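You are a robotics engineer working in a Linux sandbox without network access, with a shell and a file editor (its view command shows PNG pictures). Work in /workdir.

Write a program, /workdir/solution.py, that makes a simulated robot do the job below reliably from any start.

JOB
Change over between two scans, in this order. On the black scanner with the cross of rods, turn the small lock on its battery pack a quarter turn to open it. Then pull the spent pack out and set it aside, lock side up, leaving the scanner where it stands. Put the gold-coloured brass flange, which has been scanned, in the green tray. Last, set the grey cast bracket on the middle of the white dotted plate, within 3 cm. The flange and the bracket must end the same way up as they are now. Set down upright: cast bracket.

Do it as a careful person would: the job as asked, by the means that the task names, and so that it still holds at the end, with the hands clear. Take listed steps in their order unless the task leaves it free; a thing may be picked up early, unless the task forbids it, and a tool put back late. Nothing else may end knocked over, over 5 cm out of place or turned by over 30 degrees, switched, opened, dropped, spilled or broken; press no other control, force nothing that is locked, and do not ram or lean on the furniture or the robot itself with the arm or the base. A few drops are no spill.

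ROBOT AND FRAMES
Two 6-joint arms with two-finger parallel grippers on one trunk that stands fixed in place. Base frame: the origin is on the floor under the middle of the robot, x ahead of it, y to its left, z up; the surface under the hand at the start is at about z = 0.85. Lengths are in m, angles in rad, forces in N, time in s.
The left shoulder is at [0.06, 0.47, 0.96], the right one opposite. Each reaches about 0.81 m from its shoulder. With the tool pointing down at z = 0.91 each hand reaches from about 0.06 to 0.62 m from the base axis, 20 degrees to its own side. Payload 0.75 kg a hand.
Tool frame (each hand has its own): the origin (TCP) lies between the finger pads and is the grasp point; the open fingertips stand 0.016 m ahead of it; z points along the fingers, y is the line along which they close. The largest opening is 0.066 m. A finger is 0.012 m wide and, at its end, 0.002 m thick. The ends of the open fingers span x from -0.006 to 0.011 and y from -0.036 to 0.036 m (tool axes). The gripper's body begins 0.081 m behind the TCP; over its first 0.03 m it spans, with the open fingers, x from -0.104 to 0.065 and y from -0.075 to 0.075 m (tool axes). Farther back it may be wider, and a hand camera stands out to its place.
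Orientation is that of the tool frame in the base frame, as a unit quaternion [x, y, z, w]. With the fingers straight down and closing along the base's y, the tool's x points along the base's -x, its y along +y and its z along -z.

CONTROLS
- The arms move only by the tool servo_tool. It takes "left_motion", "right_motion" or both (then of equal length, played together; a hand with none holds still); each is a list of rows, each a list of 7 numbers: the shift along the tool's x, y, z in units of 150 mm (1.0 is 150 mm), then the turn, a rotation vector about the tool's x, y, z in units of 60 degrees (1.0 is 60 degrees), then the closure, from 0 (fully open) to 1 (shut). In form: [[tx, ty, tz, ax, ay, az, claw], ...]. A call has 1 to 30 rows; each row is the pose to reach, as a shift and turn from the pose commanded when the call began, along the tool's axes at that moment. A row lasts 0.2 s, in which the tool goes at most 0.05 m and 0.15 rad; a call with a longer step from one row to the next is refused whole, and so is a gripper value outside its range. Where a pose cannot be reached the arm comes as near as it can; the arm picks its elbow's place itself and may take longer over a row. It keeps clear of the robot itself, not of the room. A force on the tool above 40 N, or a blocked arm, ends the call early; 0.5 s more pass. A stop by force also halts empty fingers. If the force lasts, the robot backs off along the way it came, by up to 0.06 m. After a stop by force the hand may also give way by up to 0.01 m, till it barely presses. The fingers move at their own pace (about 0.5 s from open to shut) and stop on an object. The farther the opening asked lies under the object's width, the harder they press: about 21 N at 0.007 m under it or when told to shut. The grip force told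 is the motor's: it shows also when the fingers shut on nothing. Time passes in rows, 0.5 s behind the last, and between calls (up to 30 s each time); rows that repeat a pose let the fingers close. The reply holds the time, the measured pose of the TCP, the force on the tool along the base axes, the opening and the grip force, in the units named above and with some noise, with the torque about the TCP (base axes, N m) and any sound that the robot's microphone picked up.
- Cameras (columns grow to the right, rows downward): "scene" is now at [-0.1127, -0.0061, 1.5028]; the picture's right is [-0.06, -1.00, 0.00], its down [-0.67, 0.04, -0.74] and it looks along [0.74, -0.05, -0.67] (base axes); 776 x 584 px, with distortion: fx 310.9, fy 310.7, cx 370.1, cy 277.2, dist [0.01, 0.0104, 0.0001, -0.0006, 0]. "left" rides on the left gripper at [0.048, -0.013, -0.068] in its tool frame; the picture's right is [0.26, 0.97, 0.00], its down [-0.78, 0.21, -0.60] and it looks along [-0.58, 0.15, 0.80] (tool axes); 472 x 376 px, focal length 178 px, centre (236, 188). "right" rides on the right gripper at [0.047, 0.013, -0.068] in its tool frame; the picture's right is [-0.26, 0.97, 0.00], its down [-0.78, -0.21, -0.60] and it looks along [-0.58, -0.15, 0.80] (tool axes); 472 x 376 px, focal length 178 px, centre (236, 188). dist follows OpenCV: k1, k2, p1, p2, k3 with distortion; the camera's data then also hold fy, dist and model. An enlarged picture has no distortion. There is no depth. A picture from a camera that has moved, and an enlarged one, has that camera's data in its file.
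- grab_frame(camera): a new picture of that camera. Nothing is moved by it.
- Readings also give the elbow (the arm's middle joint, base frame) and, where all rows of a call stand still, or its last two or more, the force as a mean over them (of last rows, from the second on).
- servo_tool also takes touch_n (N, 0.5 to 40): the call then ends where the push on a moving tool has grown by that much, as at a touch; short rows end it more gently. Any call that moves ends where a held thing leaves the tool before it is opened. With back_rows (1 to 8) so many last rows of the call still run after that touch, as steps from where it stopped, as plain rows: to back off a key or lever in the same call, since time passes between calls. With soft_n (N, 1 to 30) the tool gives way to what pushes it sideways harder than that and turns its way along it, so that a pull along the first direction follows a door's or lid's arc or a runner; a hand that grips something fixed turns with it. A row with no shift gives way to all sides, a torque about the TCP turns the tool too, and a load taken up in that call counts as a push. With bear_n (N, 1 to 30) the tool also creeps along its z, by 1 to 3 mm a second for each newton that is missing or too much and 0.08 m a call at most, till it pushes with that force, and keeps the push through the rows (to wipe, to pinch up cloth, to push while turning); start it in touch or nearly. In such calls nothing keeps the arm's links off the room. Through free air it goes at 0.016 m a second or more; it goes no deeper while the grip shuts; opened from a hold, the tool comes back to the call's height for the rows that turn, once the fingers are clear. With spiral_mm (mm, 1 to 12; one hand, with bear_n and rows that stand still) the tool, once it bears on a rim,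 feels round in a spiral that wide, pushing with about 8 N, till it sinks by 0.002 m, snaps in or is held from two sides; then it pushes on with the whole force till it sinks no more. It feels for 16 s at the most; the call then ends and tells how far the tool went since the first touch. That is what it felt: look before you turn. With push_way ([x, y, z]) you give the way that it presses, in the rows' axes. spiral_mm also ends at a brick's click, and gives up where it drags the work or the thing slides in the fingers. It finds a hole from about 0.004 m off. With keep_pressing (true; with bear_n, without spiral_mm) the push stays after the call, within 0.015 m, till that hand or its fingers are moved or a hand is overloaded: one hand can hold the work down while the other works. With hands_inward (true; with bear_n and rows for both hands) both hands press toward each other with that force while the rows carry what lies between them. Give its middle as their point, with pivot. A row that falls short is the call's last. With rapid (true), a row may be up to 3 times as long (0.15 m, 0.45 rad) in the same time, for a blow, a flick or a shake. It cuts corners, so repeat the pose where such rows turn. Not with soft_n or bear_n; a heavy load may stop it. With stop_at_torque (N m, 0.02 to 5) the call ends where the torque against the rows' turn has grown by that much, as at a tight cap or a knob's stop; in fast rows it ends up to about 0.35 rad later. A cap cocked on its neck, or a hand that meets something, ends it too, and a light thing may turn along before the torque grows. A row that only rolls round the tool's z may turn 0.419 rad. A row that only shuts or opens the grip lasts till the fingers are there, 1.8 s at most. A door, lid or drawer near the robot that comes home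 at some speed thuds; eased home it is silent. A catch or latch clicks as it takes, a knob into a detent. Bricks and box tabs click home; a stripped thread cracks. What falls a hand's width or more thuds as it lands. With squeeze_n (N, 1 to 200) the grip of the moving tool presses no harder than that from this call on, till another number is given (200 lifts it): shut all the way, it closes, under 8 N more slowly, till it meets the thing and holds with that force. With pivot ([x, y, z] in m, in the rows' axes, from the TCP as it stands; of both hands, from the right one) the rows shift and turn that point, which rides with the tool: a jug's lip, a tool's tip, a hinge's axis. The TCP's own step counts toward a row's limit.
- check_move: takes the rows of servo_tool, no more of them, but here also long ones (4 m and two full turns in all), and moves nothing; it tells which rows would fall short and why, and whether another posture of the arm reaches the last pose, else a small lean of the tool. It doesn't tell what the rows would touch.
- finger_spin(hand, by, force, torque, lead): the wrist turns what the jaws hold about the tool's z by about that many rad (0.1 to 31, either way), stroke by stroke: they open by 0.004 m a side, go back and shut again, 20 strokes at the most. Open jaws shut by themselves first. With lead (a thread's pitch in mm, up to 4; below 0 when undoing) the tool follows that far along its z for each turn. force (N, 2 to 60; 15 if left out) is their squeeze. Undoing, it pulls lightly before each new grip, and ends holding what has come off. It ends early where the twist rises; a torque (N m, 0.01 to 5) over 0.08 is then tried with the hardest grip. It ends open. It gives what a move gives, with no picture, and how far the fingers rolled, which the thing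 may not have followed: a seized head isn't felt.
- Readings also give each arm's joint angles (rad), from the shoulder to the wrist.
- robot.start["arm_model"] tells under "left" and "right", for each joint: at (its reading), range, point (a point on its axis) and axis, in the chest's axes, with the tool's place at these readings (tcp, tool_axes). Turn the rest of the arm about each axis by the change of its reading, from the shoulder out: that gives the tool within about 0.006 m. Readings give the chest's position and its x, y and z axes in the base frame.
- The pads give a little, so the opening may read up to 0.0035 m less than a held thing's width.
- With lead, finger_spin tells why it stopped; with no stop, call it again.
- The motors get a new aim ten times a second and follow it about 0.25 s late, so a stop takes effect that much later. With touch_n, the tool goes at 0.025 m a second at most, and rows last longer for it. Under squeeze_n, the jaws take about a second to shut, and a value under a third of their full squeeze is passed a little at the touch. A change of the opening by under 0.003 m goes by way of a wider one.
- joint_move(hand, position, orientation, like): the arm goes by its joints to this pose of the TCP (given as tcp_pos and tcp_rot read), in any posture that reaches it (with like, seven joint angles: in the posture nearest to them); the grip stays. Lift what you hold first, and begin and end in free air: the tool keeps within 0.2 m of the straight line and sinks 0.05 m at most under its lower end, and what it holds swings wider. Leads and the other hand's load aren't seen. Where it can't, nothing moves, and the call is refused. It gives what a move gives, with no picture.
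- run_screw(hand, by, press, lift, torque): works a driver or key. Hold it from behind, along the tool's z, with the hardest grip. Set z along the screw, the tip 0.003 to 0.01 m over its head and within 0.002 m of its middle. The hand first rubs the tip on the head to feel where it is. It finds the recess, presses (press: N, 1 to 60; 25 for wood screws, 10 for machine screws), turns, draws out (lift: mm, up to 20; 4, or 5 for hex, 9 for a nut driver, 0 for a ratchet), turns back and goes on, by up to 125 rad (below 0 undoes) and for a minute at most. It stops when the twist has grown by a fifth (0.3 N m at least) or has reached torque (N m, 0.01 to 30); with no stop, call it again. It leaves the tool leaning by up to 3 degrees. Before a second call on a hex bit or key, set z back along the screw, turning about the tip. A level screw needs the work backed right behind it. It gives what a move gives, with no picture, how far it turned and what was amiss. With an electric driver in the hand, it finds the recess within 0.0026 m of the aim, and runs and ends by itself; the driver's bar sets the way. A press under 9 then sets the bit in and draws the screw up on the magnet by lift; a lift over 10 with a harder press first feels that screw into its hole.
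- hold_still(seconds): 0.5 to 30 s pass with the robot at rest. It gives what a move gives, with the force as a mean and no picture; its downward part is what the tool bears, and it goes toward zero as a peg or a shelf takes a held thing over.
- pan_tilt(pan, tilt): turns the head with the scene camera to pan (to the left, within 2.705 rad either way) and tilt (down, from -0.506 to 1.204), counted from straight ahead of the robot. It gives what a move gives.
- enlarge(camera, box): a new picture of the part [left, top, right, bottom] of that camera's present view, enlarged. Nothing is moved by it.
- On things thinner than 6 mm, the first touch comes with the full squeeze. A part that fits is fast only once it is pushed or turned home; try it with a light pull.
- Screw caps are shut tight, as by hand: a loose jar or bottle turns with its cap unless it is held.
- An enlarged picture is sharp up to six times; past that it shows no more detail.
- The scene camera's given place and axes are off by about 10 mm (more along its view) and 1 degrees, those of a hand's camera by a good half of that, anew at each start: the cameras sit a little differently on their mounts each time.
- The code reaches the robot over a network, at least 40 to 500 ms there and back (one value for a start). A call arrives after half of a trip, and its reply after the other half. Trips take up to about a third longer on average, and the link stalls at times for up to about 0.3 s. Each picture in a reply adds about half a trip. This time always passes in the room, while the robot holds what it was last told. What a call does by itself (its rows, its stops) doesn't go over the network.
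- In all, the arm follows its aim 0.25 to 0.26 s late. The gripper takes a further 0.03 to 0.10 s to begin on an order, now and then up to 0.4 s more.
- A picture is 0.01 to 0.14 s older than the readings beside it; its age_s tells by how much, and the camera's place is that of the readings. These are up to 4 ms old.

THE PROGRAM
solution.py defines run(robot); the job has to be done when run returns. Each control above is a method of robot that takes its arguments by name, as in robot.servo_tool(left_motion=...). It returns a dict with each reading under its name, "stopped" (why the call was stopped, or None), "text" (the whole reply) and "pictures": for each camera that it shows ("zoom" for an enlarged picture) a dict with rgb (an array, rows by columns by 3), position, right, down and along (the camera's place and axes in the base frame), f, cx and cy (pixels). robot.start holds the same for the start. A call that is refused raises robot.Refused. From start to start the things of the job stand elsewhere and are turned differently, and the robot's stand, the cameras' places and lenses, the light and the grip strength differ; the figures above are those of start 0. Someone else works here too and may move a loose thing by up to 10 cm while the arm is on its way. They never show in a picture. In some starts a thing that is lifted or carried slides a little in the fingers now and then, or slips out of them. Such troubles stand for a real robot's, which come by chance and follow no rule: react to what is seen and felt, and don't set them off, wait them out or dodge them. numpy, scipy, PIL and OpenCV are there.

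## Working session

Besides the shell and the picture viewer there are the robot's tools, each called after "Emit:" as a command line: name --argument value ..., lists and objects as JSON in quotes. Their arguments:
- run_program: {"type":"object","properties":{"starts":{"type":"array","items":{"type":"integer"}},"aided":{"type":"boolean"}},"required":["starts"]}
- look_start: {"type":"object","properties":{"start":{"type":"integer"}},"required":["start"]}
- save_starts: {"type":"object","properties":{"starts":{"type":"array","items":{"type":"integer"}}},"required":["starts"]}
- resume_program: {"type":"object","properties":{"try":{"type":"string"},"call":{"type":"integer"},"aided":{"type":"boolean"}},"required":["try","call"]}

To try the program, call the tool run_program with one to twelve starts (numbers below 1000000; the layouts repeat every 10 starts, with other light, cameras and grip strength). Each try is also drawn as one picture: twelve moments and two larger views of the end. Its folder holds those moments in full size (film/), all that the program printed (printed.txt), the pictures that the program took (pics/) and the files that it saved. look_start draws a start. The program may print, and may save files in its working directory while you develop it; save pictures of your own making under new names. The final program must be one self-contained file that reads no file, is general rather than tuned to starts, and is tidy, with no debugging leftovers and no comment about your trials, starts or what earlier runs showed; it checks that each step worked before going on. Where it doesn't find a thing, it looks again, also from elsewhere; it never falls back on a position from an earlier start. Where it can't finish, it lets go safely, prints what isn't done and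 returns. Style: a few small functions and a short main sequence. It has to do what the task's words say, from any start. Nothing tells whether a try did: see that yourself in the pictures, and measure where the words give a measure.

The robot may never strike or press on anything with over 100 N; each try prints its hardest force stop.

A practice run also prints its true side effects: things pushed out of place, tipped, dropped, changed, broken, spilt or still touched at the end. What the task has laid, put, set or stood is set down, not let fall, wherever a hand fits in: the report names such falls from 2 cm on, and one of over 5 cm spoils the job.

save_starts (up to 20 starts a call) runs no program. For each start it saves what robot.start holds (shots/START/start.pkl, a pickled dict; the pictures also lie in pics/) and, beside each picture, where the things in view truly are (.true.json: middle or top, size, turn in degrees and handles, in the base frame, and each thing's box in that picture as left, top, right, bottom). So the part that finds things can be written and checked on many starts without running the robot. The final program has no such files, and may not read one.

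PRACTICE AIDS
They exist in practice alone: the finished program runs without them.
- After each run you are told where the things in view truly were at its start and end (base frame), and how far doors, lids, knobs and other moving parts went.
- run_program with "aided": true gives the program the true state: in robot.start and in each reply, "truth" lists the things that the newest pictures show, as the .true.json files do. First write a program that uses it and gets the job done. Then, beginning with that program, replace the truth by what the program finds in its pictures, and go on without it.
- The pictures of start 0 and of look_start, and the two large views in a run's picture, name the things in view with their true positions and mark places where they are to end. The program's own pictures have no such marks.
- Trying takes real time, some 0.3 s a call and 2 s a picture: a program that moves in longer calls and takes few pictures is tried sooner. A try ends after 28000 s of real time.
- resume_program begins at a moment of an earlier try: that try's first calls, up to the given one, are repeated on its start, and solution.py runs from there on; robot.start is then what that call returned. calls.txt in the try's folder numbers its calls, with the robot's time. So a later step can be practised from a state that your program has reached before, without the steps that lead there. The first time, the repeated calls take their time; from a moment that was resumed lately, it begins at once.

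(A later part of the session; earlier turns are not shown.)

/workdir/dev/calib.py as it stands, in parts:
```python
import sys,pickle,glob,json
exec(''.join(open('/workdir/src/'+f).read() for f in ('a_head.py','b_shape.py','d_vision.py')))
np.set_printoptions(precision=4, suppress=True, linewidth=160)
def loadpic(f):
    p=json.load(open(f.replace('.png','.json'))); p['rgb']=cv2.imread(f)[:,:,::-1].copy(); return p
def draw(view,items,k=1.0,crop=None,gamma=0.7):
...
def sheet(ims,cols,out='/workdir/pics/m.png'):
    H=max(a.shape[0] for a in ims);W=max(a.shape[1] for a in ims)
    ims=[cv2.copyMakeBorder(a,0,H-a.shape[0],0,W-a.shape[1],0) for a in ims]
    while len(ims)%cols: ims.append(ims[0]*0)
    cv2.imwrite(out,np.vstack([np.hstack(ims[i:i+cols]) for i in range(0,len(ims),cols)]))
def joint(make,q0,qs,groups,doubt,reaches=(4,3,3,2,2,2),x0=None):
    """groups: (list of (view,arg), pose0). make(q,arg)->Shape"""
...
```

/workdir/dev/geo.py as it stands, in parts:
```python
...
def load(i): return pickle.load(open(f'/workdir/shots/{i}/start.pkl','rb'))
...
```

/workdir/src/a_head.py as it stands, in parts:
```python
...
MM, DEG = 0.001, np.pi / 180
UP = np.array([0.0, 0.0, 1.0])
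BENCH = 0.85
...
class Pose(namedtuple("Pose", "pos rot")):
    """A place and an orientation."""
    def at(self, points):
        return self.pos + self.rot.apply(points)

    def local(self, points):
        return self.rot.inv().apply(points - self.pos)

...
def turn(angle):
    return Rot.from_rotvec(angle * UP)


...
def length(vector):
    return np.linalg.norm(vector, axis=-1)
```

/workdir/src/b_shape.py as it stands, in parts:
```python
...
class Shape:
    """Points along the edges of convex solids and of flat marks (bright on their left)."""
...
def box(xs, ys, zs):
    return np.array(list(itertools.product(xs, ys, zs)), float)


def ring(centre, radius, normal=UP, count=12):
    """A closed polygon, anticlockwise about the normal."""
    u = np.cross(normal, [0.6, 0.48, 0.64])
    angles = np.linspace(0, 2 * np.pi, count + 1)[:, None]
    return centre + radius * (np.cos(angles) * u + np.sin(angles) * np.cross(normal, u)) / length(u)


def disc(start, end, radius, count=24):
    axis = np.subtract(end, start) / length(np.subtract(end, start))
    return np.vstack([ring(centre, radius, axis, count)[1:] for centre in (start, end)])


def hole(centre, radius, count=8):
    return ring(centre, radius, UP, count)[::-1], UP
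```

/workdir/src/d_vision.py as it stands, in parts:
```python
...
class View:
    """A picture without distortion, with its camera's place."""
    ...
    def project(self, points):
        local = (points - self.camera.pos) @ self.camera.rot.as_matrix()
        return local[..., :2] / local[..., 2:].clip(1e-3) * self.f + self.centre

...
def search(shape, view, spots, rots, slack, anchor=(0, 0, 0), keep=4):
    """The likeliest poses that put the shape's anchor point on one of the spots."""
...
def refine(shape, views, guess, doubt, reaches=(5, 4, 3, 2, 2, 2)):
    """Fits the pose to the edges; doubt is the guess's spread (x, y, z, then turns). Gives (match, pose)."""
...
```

```bash
cd /workdir/dev && cat > fing3.py << 'EOF'
from calib import *
def make(q,gap):
    t1x,t2x,ty,ex,ey,oy0,ox,oy,w0x,w0y,w1x,w1y=q; marks=[]
    for s in (1,-1):
        for line in ([(t1x,ty,16),(t2x,ty,16),(ex,ey,-20)],[(ox,oy,-14),(t1x,oy0,16)],[(w0x,w0y,-6),(w1x,w1y,-30)]):
            pts=[(x,s*(gap*500+y),z) for x,y,z in line]
            marks.append((pts[::s*SG],np.array([0.6,0,-0.8])))
    return Shape(marks=marks,spacing=1.5)
SG=int(sys.argv[1])
q0=[7,-2.8,0.6,-14.2,3,2,13.3,13.9,-0.9,2.6,-9.2,4.9]
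groups=[]
for s in (31,36,39):
    d=pickle.load(open(f'../runs/009_start{s}/data.pkl','rb'))
    for k in (0,2):
        vs=[]
        for D in d[k:k+2]:
            P=Pose(D['p'],Rot.from_quat(D['R']))
            for kind in ('wide','zoom'):
                V=View(D[kind]); V.camera=Pose(P.local(V.camera.pos),P.rot.inv()*V.camera.rot); vs.append((V,round(D['gap'],3)))
        groups.append(vs)
for s in range(20):
    if s==17: continue
    S=pickle.load(open(f'../shots/{s}/start.pkl','rb'))
    for side in ('left','right'):
        P=Pose(np.array(S[side+'_tcp_pos']),Rot.from_quat(S[side+'_tcp_rot'])); V=View(S['pictures'][side]); V.camera=Pose(P.local(V.camera.pos),P.rot.inv()*V.camera.rot)
        groups.append([(V,0.066)])
g=np.arange(-14,14.1,1.5)*MM; spots=np.array(list(itertools.product(g,g,g))); sh=make(q0,0.066)
doubt=[6*MM]*3+[0.6*DEG]*3; G=[];M=[]
for vs in groups:
    c=search(sh,vs[0][0],spots,[Rot.identity()],3,keep=3)
    m,p=max((refine(sh,[vs[0][0]],p,doubt) for p in c),key=lambda t:t[0]); M.append(m)
    if m>0.3 or len(vs)>1: G.append((vs,p))
print(np.round(M,2))
q,P,E=joint(make,q0,[1.5]*12,G[:6],doubt); print(q.round(2))
for p in P: print(p.pos*1000,p.rot.as_rotvec()/DEG)
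sh=make(q,0.066); R=[refine(sh,[vs[0][0]],p,doubt) for vs,p in G[6:]]
A=np.array([np.r_[p.pos*1000,p.rot.as_rotvec()/DEG] for m,p in R if m>0.35]); print(len(A),A.mean(0),A.std(0))
sheet([draw(vs[k][0],[(make(q,vs[k][1]),p)],0.8) for (vs,_),p in zip(G[:6],P) for k in (0,3)],4)
EOF
python3 fing3.py 1 | head -3; python3 fing3.py -1
```

```text
[0.12 0.15 0.12 0.16 0.14 0.17 0.21 0.12 0.2  0.2  0.21 0.24 0.21 0.19 0.19 0.21 0.18 0.11 0.14 0.13 0.27 0.2  0.18 0.18 0.29 0.17 0.26 0.19 0.2  0.11 0.27
 0.19 0.26 0.21 0.17 0.2  0.18 0.15 0.2  0.13 0.24 0.18 0.29 0.17]
match 0.10445893814998945 med 1.565290248500701
[0.68 0.66 0.83 0.7  0.71 0.69 0.62 0.66 0.73 0.78 0.59 0.75 0.72 0.73 0.63 0.77 0.67 0.73 0.63 0.69 0.68 0.77 0.7  0.78 0.58 0.78 0.72 0.82 0.69 0.64 0.63
 0.74 0.69 0.75 0.61 0.74 0.56 0.73 0.65 0.72 0.64 0.77 0.62 0.78]
match 0.6747737091249426 med 0.2624266802276315
[  7.3   -2.44  -0.01 -15.47   3.58   2.26  13.32  15.36  -0.39   2.34  -9.12   4.75]
[ 8.956   1.2157 -1.3496] [ 0.5028 -0.4343 -1.1908]
[ 4.806  -1.5742 -7.4137] [ 0.5291 -0.432  -0.0527]
[ 0.6205  0.8348 -4.1013] [-0.3239  0.0895 -0.3204]
[ 6.7528 -4.0893 -5.3329] [-1.0667 -0.4973 -0.5358]
[ 0.5864 -3.2015 -5.6916] [-0.4286 -0.3281 -0.0954]
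[ 6.0023 -1.2914  4.9981] [-0.1056  0.0141 -0.1846]
38 [ 1.9976 -0.3302 -2.7016  0.0359 -0.1195  0.0404] [4.7697 3.6936 5.743  0.2525 0.3079 0.4118]/workdir/dev/fing3.py:37: RuntimeWarning: Mean of empty slice.
  A=np.array([np.r_[p.pos*1000,p.rot.as_rotvec()/DEG] for m,p in R if m>0.35]); print(len(A),A.mean(0),A.std(0))
numpy/_core/_methods.py:144: RuntimeWarning: invalid value encountered in scalar divide
  ret = ret.dtype.type(ret / rcount)
numpy/_core/_methods.py:222: RuntimeWarning: Degrees of freedom <= 0 for slice
  ret = _var(a, axis=axis, dtype=dtype, out=out, ddof=ddof,
numpy/_core/_methods.py:180: RuntimeWarning: invalid value encountered in divide
  arrmean = um.true_divide(arrmean, div, out=arrmean,
numpy/_core/_methods.py:214: RuntimeWarning: invalid value encountered in scalar divide
  ret = ret.dtype.type(ret / rcount)
```

View /workdir/pics/m.png

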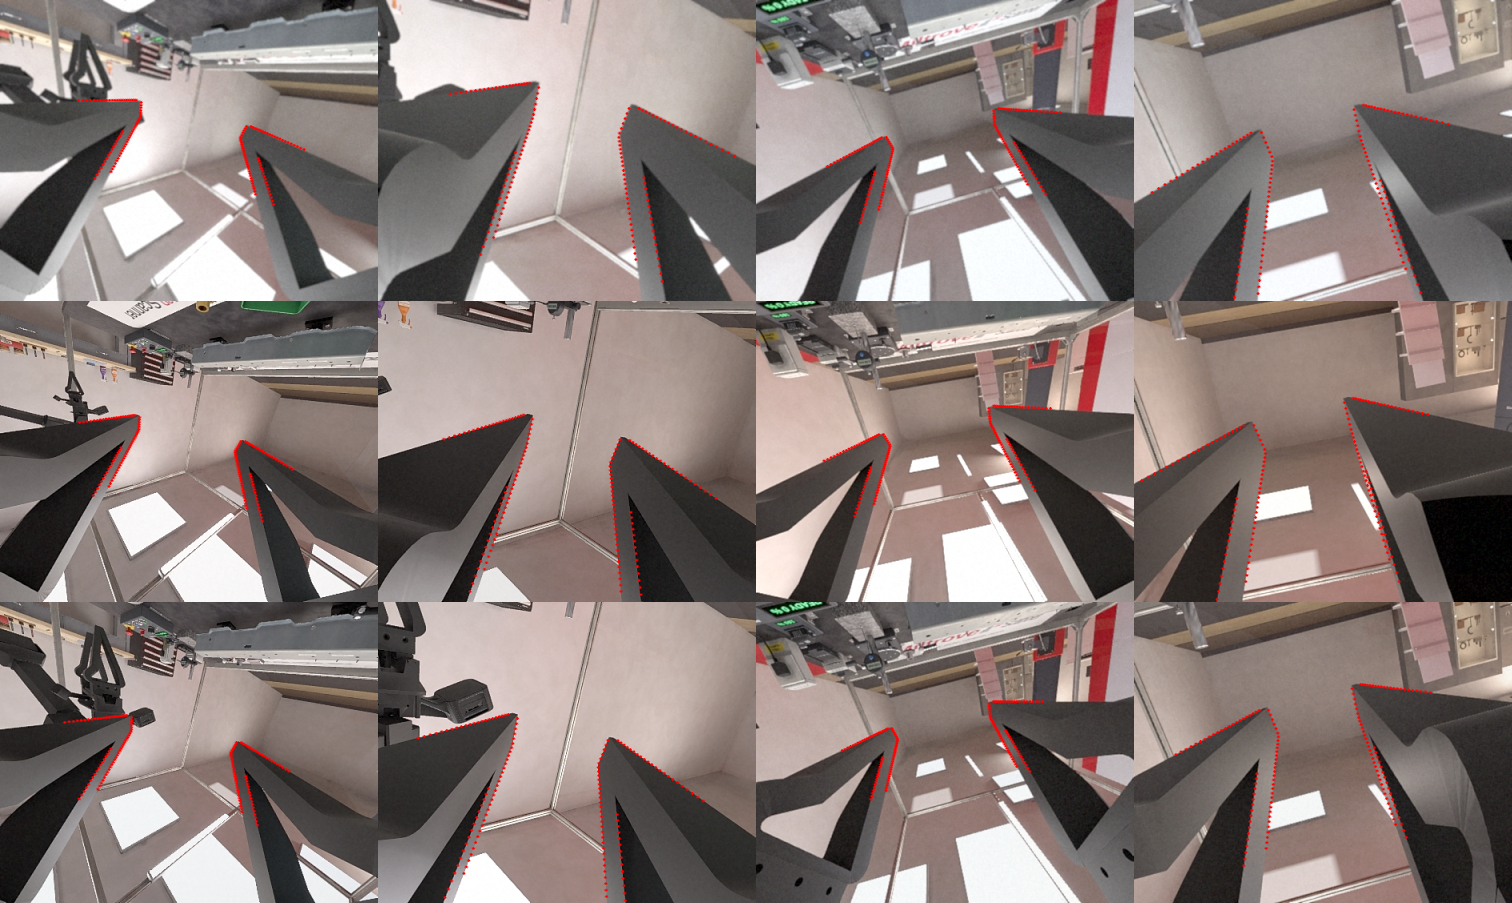

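```bash
cd /workdir/dev && cat > brk.py << 'EOF'
from calib import *
def make(q,arg=None):
    hx,hy,H,tb,tw,g,gx,gz,bx,by,br,bh,wy,wz,wr,wh=q
    return Shape([box((-hx,hx),(-hy,hy),(0.5,tb)),box((hx-tw,hx),(-hy,hy),(0.5,H)),
        [(x,y,z) for y in(-g,g) for x,z in((gx,tb),(hx-tw,tb),(hx-tw,gz))],disc((bx,by,tb),(bx,by,tb+bh),br),disc((hx-tw,wy,wz),(hx-tw-wh,wy,wz),wr)],spacing=3)
q0=[44.5,29.5,64,9,9,4,-36,56,-30,-17,8,5,17,48,8,5]
D=[pickle.load(open(f,'rb')) for f in sorted(glob.glob('../runs/007_start*/data.pkl'))]
items=[(View(d['bracket']),np.array(d['truth']['cast bracket']['centre']),d['truth']['cast bracket']['yaw']) for d in D]
items+=[(View(loadpic('../runs/004_start0/pics/003_zoom.png')),np.array([0.376,-0.219,0]),174),(View(loadpic('../runs/004_start1/pics/003_zoom.png')),np.array([0.33,-0.141,0]),-63)]
G=[];sh=make(q0); g=np.arange(-50,50,2)*MM; doubt=[10*MM,10*MM,8*MM,1*DEG,1*DEG,1.5*DEG]
for V,c,yaw in items:
    spots=np.array([(c[0]+x,c[1]+y,BENCH) for x in g for y in g])
    cand=search(sh,V,spots,[turn(yaw*DEG)],3)
    m,p=max((refine(sh,[V],p,doubt) for p in cand),key=lambda t:t[0]); print(round(m,2),((p.pos-c)[:2]*1000).round(0),end='; '); G.append(([(V,0)],p))
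q,P,E=joint(make,q0,[1,1,1]+[3]*13,G,doubt,(6,5,5,4,4,3,3,3)); print(q.round(1))
sh=make(q); sheet([draw(vs[0][0],[(sh,p)],0.85,(vs[0][0].project(p.at([0,0,0.03])),180)) for (vs,_),p in zip(G,P)],5)
EOF
python3 brk.py
```

```text
0.46 [-2.  6.]; 0.49 [-1. -4.]; 0.53 [ -5. -10.]; 0.54 [7. 1.]; 0.56 [37. 11.]; 0.5 [11. -6.]; 0.52 [24. -8.]; 0.62 [-2. -3.]; 0.58 [ 13. -12.]; 0.46 [ 20. -20.]; match 0.6032279276682754 med 0.6011567728496968
[ 44.2  29.4  63.3   9.3   8.7   4.1 -35.9  57.9 -31.  -18.6   8.5   7.1  17.   45.4   7.7   2.8]
```

View /workdir/pics/m.png

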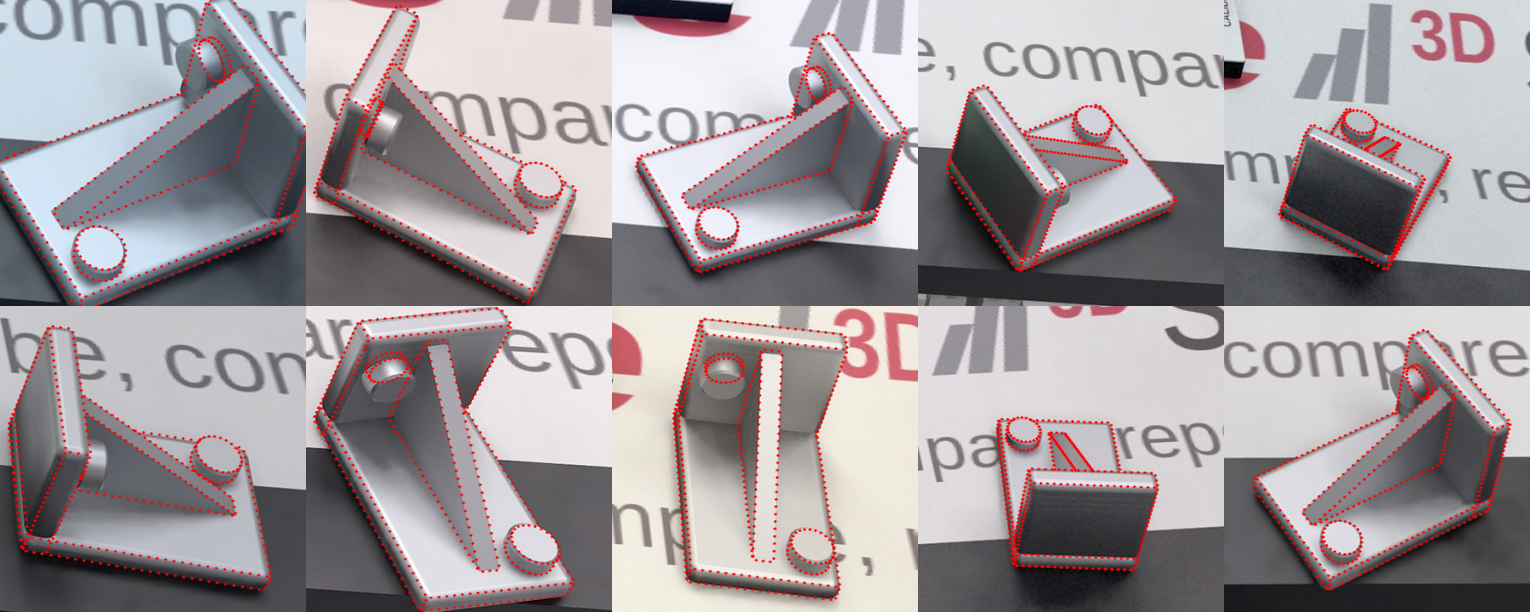

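```bash
cd /workdir/dev && sed -i 's/^q0=.*/q0=[44.2,29.4,63.3,9.3,8.7,4.1,-35.9,57.9,-31,-18.6,8.5,7.1,18,43,8,9]/' brk.py && python3 brk.py | tail -1 && cat > flg.py << 'EOF'
from calib import *
def make(q,arg=None):
    R,t,r,rb,Rh,rh,a,px,py,ph,dx,dy,sx,sy,rd=q
    solids=[disc((0,0,ph),(0,0,ph+t),R,32),disc((0,0,ph+t),(0,0,ph+40),r),box((-px,px),(-py,py),(0,ph))]
    marks=[hole((0,0,ph+40),rb,16)]+[hole((Rh*np.cos(k*np.pi/3+a*DEG),Rh*np.sin(k*np.pi/3+a*DEG),ph+t),rh) for k in range(6)]
    marks+=[hole((dx+sx*i,dy+sy*j,ph),rd) for i in range(8) for j in range(6)]
    return Shape(solids,marks,3)
q0=[40,8,20,12,30,3,0,65,50,16,-52,-32,15,14,2.5]
D=[pickle.load(open(f,'rb')) for f in sorted(glob.glob('../runs/007_start*/data.pkl'))]
items=[(View(d['flange']),np.array(d['truth']['brass flange']['centre'])) for d in D]
G=[];sh=make(q0); g=np.arange(-50,50,2)*MM; doubt=[10*MM,10*MM,8*MM,1*DEG,1*DEG,1.5*DEG]
for V,c in items:
    spots=np.array([(c[0]+x,c[1]+y,BENCH) for x in g for y in g])
    cand=search(sh,V,spots,[turn(0)],3)
    m,p=max((refine(sh,[V],p,doubt) for p in cand),key=lambda t:t[0]); print(round(m,2),((p.pos-c)[:2]*1000).round(0),end='; '); G.append(([(V,0)],p))
q,P,E=joint(make,q0,[.3,2,2,2,2,1,5,.3,.3,.3,3,3,1,1,1],G,doubt,(7,6,5,5,4,4,3,3,3)); print(q.round(1))
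sh=make(q); sheet([draw(vs[0][0],[(sh,p)],1.2,(vs[0][0].project(p.at([0,0,0.02])),160)) for (vs,_),p in zip(G[:4],P)],4)
EOF
python3 flg.py
```

```text
[ 44.3  29.4  63.3   9.6   8.8   4.1 -35.8  58.1 -30.8 -18.5   8.4   7.2  18.6  42.5   8.3   9.5]
0.46 [-7. 14.]; 0.39 [-15.   2.]; 0.48 [ -7. -10.]; 0.46 [3. 9.]; 0.5 [40. 12.]; 0.37 [14. -7.]; 0.43 [ 54. -11.]; 0.47 [-5. -2.]; match 0.7036570209376586 med 0.3340162571907257
[ 39.7   9.5  20.   12.9  29.8   3.5   0.1  64.8  49.4  13.6 -51.3 -27.1  14.9  13.4   2.7]
```

View /workdir/pics/m.png

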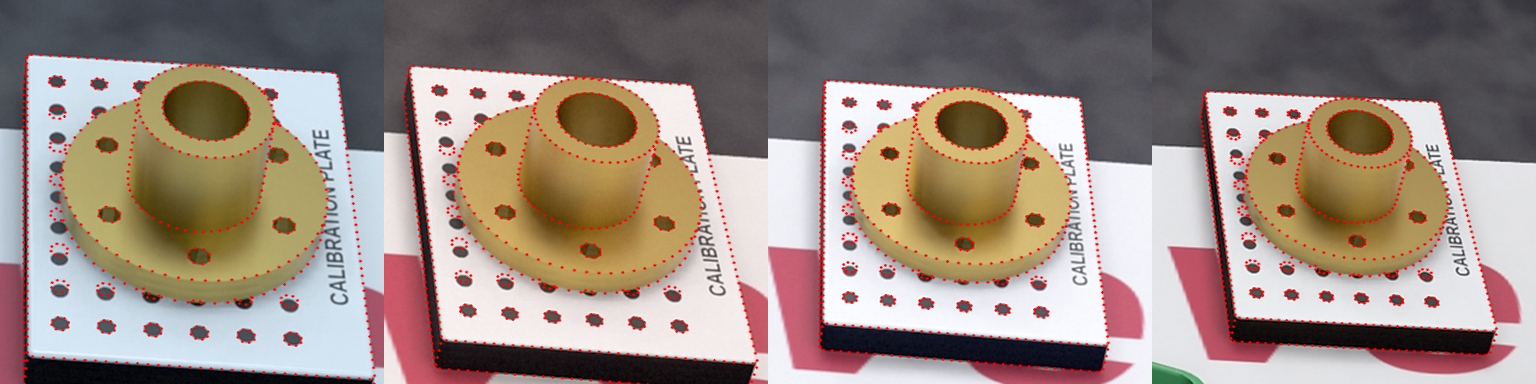

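```bash
cd /workdir/dev && sed -i 's/range(8) for j/range(9) for j/; s/^q0=.*/q0=[40,9.5,20,13,30,3.5,0,65,49.5,15,-52,-27,13,13.4,2.7]/' flg.py && python3 flg.py | cut -d';' -f9- && cat > scn.py << 'EOF'
from calib import *
def octo(hx,y0,y1,c,z): return [(s*x,y,z) for s in (1,-1) for x,y in ((hx-c,y0),(hx,y0+c),(hx,y1-c),(hx-c,y1))]
def make(q,arg=None):
    yh,zh,Ld,r,rd,ay,k,wl,wt,wh,px,py0,py1,pc,bx,by0,by1,bc,bz,dr,dh=q; k=k/1409
    outer=[(687,0),(174,1409),(-174,1409),(-687,0),(-394,0),(-269,360),(269,360),(394,0),(687,0)]; inner=[(202,582),(-202,582),(0,1192),(202,582)]
    marks=[([(x*k,ay+y*k,0) for x,y in l],UP) for l in (outer,inner)]
    for a in np.array([(1,0,0),(-1,0,0),(0,0,1.)]):
        b=np.cross(a,[0,1,0])
        for n in (np.array([0,1.,0]),np.array([0,-1.,0]),b,-b): marks.append((ring(np.array([0,yh,zh])+a*Ld+n*r,rd,n,8),n))
    solids=[box((-wl,wl),(-wt,wt),(dh,wh)),disc((0,0,0),(0,0,dh),dr,16),octo(px,py0,py1,pc,0)+octo(bx,by0,by1,bc,bz)+octo(bx,by0,by1,bc,-25)]
    return Shape(solids,marks,1.5)
q0=[-103.2,-44.6,79.1,8.5,4,12.2,12.3,10,1.8,11.9,15,-11.2,33.4,4.2,18.3,-14.4,36.1,4.1,-7,8.5,1.5]
sh=make(q0); G=[]
sm=make(q0); keep=sm.marked
for k in ('points','ways','n1','n2','marked'): setattr(sm,k,getattr(sm,k)[keep])
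P='../runs/006_start3/pics/'; L3=np.array([0.586,0.345,0.987])
E0=[([-3.0,1.7,7.7],[.35,-1.34,.9]),([-1,3.6,5.4],[-.26,-.1,1.05]),([-3.7,-1.9,7.5],[.96,-.2,2.3]),([-6.7,.3,5.8],[-.4,-1.3,-.1])]
for (z,w),(t,r) in zip((('018','017'),('022','021'),('029','028'),('036','035')),E0):
    G.append(([(View(loadpic(P+z+'_zoom.png')),0),(View(loadpic(P+w+'_left.png')),0)],Pose(L3+np.array(t)*MM,Rot.from_rotvec(np.array(r)*DEG)*turn(49*DEG))))
g=np.arange(-50,50,1.5)*MM; doubt=[10*MM,10*MM,8*MM,1*DEG,1*DEG,1.5*DEG]
for f in sorted(glob.glob('../runs/007_start*/data.pkl')):
    d=pickle.load(open(f,'rb')); T=d['truth']; V=View(d['scanner']); c=np.array(T['scanner battery lock']['pivot'])
    cand=search(sm,V,np.array([c+(x,y,0) for x in g for y in g]),[turn((T['laser scanner']['yaw']+a)*DEG) for a in (-2,0,2)],3)
    m,p=max((refine(sm,[V],p,doubt) for p in cand),key=lambda t:t[0]); print(round(m,2),((p.pos-c)*1000).round(0),end='; '); G.append(([(V,0)],p))
q,P,E=joint(make,q0,[2]*len(q0),G,doubt,(4,4,3,3,2,2,2)); print(q.round(2))
sh=make(q); sheet([draw(vs[0][0],[(sh,p)],1.05,(vs[0][0].project(p.at([0,0.0,0.0])),180)) for (vs,_),p in zip(G[:4],P)],4)
EOF
python3 scn.py
```

```text
 match 0.7937176885612368 med 0.22334453553950934
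[ 39.5   9.6  19.9  12.8  29.7   3.5   0.1  64.5  49.2  13.5 -50.9 -27.1  12.9  13.3   2.7]
0.47 [-17.  16.   8.]; 0.52 [ -6.  -9. -13.]; 0.49 [-2. -7. 19.]; 0.57 [-17.   9.  -0.]; 0.54 [30. 12.  5.]; 0.53 [22.  1.  7.]; 0.53 [13. -0.  1.]; 0.52 [-5. -1.  6.]; match 0.6361362008757571 med 0.43320640736093546
[-100.86  -43.47   77.33    8.26    4.96   11.82   12.2     9.59    1.71   11.72   14.74  -10.8    32.51    3.93   17.93  -13.7    35.62    4.08   -5.67
    8.04    1.81]
```

View /workdir/pics/m.png

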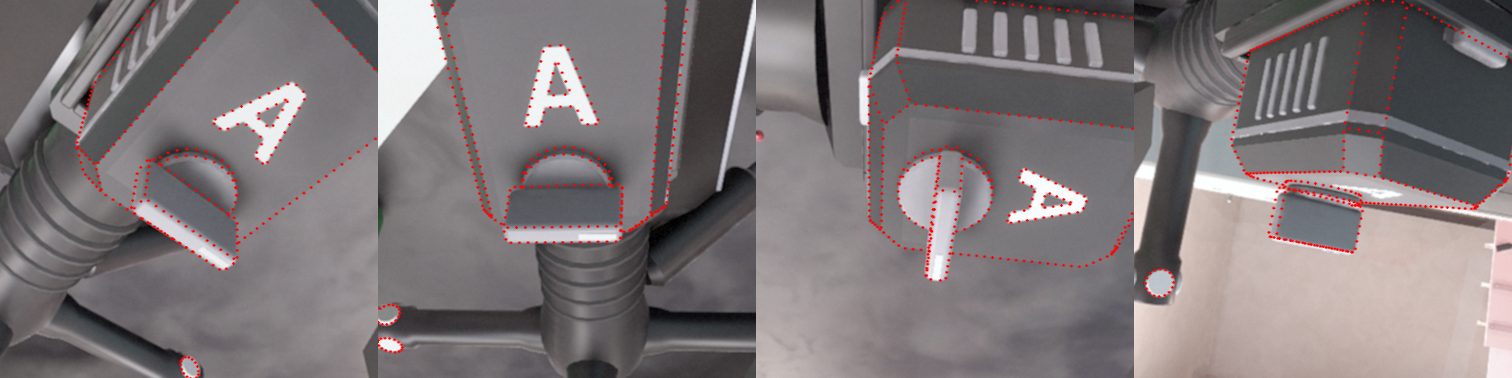

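```bash
cd /workdir && cat > src/c_models.py << 'EOF'

def octagon(half, y0, y1, z):
    return [(side * x, y, z) for side in (1, -1) for x, y in ((half - 4, y0), (half, y0 + 4), (half, y1 - 4), (half - 4, y1))]


def fingers(gap):
    """The fingers' outline as the hand camera sees it (tool frame)."""
    lines = ([(7.3, 0, 16), (-2.4, 0, 16), (-15.5, 3.6, -20)], [(13.3, 15.4, -14), (7.3, 2.3, 16)], [(-0.4, 2.3, -6), (-9.1, 4.8, -30)])
    return Shape(marks=[([(x, side * (gap / 2 / MM + y), z) for x, y, z in line][::-side], np.array([0.6, 0, -0.8]))
                        for side in (1, -1) for line in lines], spacing=1.5)


# Scanner and pack: origin on the pack's top under the lock, y toward the letter, away from the rods.
PACK_TOP, PACK_MIDDLE = 0.137, np.array([0, 0.011, 0])
LETTER_MIDDLE = np.array([0, 0.0175, 0])
HUB = np.array([0, -103.0, -44.4])
LETTER = [([(x, 12.05 + y, 0) for x, y in line], UP) for line in (
    [(6.07, 0), (1.54, 12.45), (-1.54, 12.45), (-6.07, 0), (-3.48, 0), (-2.38, 3.18), (2.38, 3.18), (3.48, 0), (6.07, 0)],
    [(1.78, 5.14), (-1.78, 5.14), (0, 10.53), (1.78, 5.14)])]
DOTS = [(ring(HUB + 79 * rod + 8.4 * face, 5.1, face, 8), face) for rod in np.array([(1, 0, 0), (-1, 0, 0), UP])
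        for face in np.array([(0, 1, 0), (0, -1, 0), np.cross(rod, (0, 1, 0)), np.cross((0, 1, 0), rod)], float)]
SCANNER = Shape(marks=LETTER + DOTS, spacing=2)
PACK = Shape(marks=LETTER, spacing=1)
WING = Shape([box((-9.8, 9.8), (-1.8, 1.8), (1.8, 12))], spacing=1)

# The other things: origin under their middle.
FLANGE = Shape([disc((0, 0, 0), (0, 0, 9.5), 39.7, 32), disc((0, 0, 9.5), (0, 0, 40), 20)],
               [hole((0, 0, 40), 12.9, 16)] + [hole(turn(k * 60 * DEG).apply([29.9, 0, 9.5]), 3.5) for k in range(6)])
PLATE_TOP = 0.016
PLATE = Shape([box((-64.8, 64.8), (-49.5, 49.5), (2, 16))],
              [hole((-51.2 + 13 * i, -27.2 + 13.4 * j, 16), 2.7, 4) for i in range(9) for j in range(6)], spacing=4)
BRACKET = Shape([box((-44.3, 44.3), (-29.4, 29.4), (0.5, 9.6)), box((35.5, 44.3), (-29.4, 29.4), (0.5, 63.3)),
                 [(x, y, z) for y in (-4.1, 4.1) for x, z in ((-35.8, 9.6), (35.5, 9.6), (35.5, 58.1))],
                 disc((-30.8, -18.5, 9.6), (-30.8, -18.5, 16.8), 8.4), disc((35.5, 18.6, 42.5), (26, 18.6, 42.5), 8.3)])

EOF
cd dev && sed -i "s/('a_head.py','b_shape.py','d_vision.py')/('a_head.py','b_shape.py','c_models.py','d_vision.py')/" calib.py && cat > scale.py << 'EOF'
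from calib import *
from scipy.optimize import least_squares
g=np.arange(-60,60,2)*MM; doubt=[30*MM,30*MM,30*MM,1*DEG,1*DEG,1.5*DEG]; A=[]
for f in sorted(glob.glob('../runs/007_start*/data.pkl')):
    d=pickle.load(open(f,'rb')); T=d['truth']; out=[]
    for key,sh,c,yaw in (('scanner',SCANNER,T['scanner battery lock']['pivot'],T['laser scanner']['yaw']),('flange',FLANGE,T['brass flange']['centre'][:2]+[0.866],0),('bracket',BRACKET,T['cast bracket']['centre'][:2]+[0.85],T['cast bracket']['yaw'])):
        V=View(d[key]); c=np.array(c)
        cand=search(sh,V,np.array([c+(x,y,0) for x in g for y in g]),[turn(yaw*DEG)],3)
        m,p=max((refine(sh,[V],p,doubt,(5,4,4,3,3,2,2,2,2)) for p in cand),key=lambda t:t[0]); out.append((p.pos-V.camera.pos,c,m,p))
    cam=V.camera.pos
    def res(x):
        r=[x[:3]/15,x[3:]/1]
        for v,c,m,p in out:
            w=Rot.from_rotvec(x[3:]*DEG).apply(c-cam-x[:3]*MM); r.append((w/length(w)-v/length(v))/0.0005)
        return np.concatenate(r)
    x=least_squares(res,np.zeros(6)).x
    A.append([length(v)/length(c-cam-x[:3]*MM) for v,c,m,p in out]); print(x.round(1),np.round(A[-1],3),[round(o[2],2) for o in out])
print(np.mean(A,0))
EOF
python3 scale.py
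```

```text
[12.5 -1.7 -8.5  0.2  0.   0.9] [0.998 0.992 1.019] [np.float64(0.73), np.float64(0.7), np.float64(0.5)]
[-5.6  2.9 14.5 -0.1  0.4 -0.1] [1.    0.994 0.998] [np.float64(0.8), np.float64(0.7), np.float64(0.52)]
[ 13.    3.7 -19.   -0.1  -0.3  -0.4] [1.004 0.991 1.01 ] [np.float64(0.73), np.float64(0.7), np.float64(0.61)]
[ 1.2 -0.7  1.5 -0.5  0.3  1.3] [1.    0.993 1.013] [np.float64(0.85), np.float64(0.69), np.float64(0.65)]
[-27.9  -4.4   3.    0.4  -0.4   0.3] [1.001 0.994 1.005] [np.float64(0.81), np.float64(0.73), np.float64(0.63)]
[ -3.7   2.  -12.5  -0.1  -0.3  -0. ] [1.001 0.993 1.011] [np.float64(0.83), np.float64(0.65), np.float64(0.54)]
[-10.2  -0.5  -0.1  -1.   -0.6   0.6] [1.004 0.989 1.009] [np.float64(0.71), np.float64(0.71), np.float64(0.59)]
[ 6.2  2.3 -5.7  0.2  0.  -0.1] [1.002 0.989 1.005] [np.float64(0.8), np.float64(0.72), np.float64(0.68)]
[1.0011 0.9918 1.0088]
```

```bash
cd /workdir && sed -i 's/disc((0, 0, 0), (0, 0, 9.5), 39.7, 32)/disc((0, 0, 0), (0, 0, 9.5), 40, 32)/; s/hole((0, 0, 40), 12.9, 16)/hole((0, 0, 40), 13, 16)/; s/apply(\[29.9, 0, 9.5\])/apply([30, 0, 9.5])/' src/c_models.py && cd dev && cat > grp.py << 'EOF'
from calib import *
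DOWN = Rot.from_quat([0,1,0,0])
def tool(az=0., tilt=0., roll=0.):
    return Rot.from_euler('z', az, degrees=True)*Rot.from_euler('y', -tilt, degrees=True)*DOWN*Rot.from_euler('z', roll, degrees=True)
cam=Rot.from_matrix(np.array([[-0.26,0.97,0],[-0.78,-0.21,-0.6],[-0.58,-0.15,0.8]]).T)
def make(q,arg=None):
    rx0,rx1,ry,rz0,rz1,c,cd,cx,cy,cz,dx,dz,da,dw,dt,mx0,mx1,my,mz=q
    D=Rot.from_euler('y',da*DEG).apply(box((-dw,dw),(-21,21),(-dt,dt)))+[dx,0,dz]
    return Shape([box((rx0,rx1),(-ry,ry),(rz0,rz1)),cam.apply(box((-c,c),(-c,c),(-cd,cd)))+[cx,cy,cz],D,box((mx0,mx1),(-my,my),(rz1,mz))]+
       [[(x,s*(33+y),z) for x,y,z in ((7.3,0,16),(-2.4,0,16),(7.3,2.3,16),(-2.4,2.3,16),(-25,6,-50),(21,6,-50),(-25,30,-50),(21,30,-50))] for s in(1,-1)],spacing=4)
q0=[-35,35,75,-81,-100,9,9,54,15,-77,-85,-110,30,21,12,-20,20,25,-140]
P='../runs/005_start2/pics/';sh=make(q0); g=np.arange(-30,30,3)*MM; doubt=[10*MM]*3+[3*DEG]*3;G=[]
for n,roll in (('005',0),('007',60),('010',120),('012',170)):
    V=View(loadpic(P+n+'_zoom.png')); c=np.array([0.4,0,1.155])
    cand=search(sh,V,np.array([c+(x,y,0) for x in g for y in g]),[tool(70,80,roll)],4)
    m,p=max((refine(sh,[V],p,doubt) for p in cand),key=lambda t:t[0]); G.append(([(V,0)],p)); print(m,p.pos-c)
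q,P,E=joint(make,q0,[6,6,2,2,6,2,2,4,4,4,8,8,10,3,3,8,8,8,8],G,doubt,(10,9,8,7,6,5,4,4,3,3,3)); print(q.round(1))
sh=make(q); sheet([draw(vs[0][0],[(sh,p)],0.95,(vs[0][0].project(p.at([-0.02,0,-0.06])),205),0.55) for (vs,_),p in zip(G,P)],4)
EOF
python3 grp.py
```

```text
Traceback (most recent call last):
  File "/workdir/dev/grp.py", line 1, in <module>
    from calib import *
  File "/workdir/dev/calib.py", line 2, in <module>
    exec(''.join(open('/workdir/src/'+f).read() for f in ('a_head.py','b_shape.py','c_models.py','d_vision.py')))
    ~~~~^^^^^^^^^^^^^^^^^^^^^^^^^^^^^^^^^^^^^^^^^^^^^^^^^^^^^^^^^^^^^^^^^^^^^^^^^^^^^^^^^^^^^^^^^^^^^^^^^^^^^^^^^
  File "<string>", line 12, in <module>
  File "/workdir/dev/grp.py", line 2, in <module>
    DOWN = Rot.from_quat([0,1,0,0])
           ^^^
NameError: name 'Rot' is not defined
```

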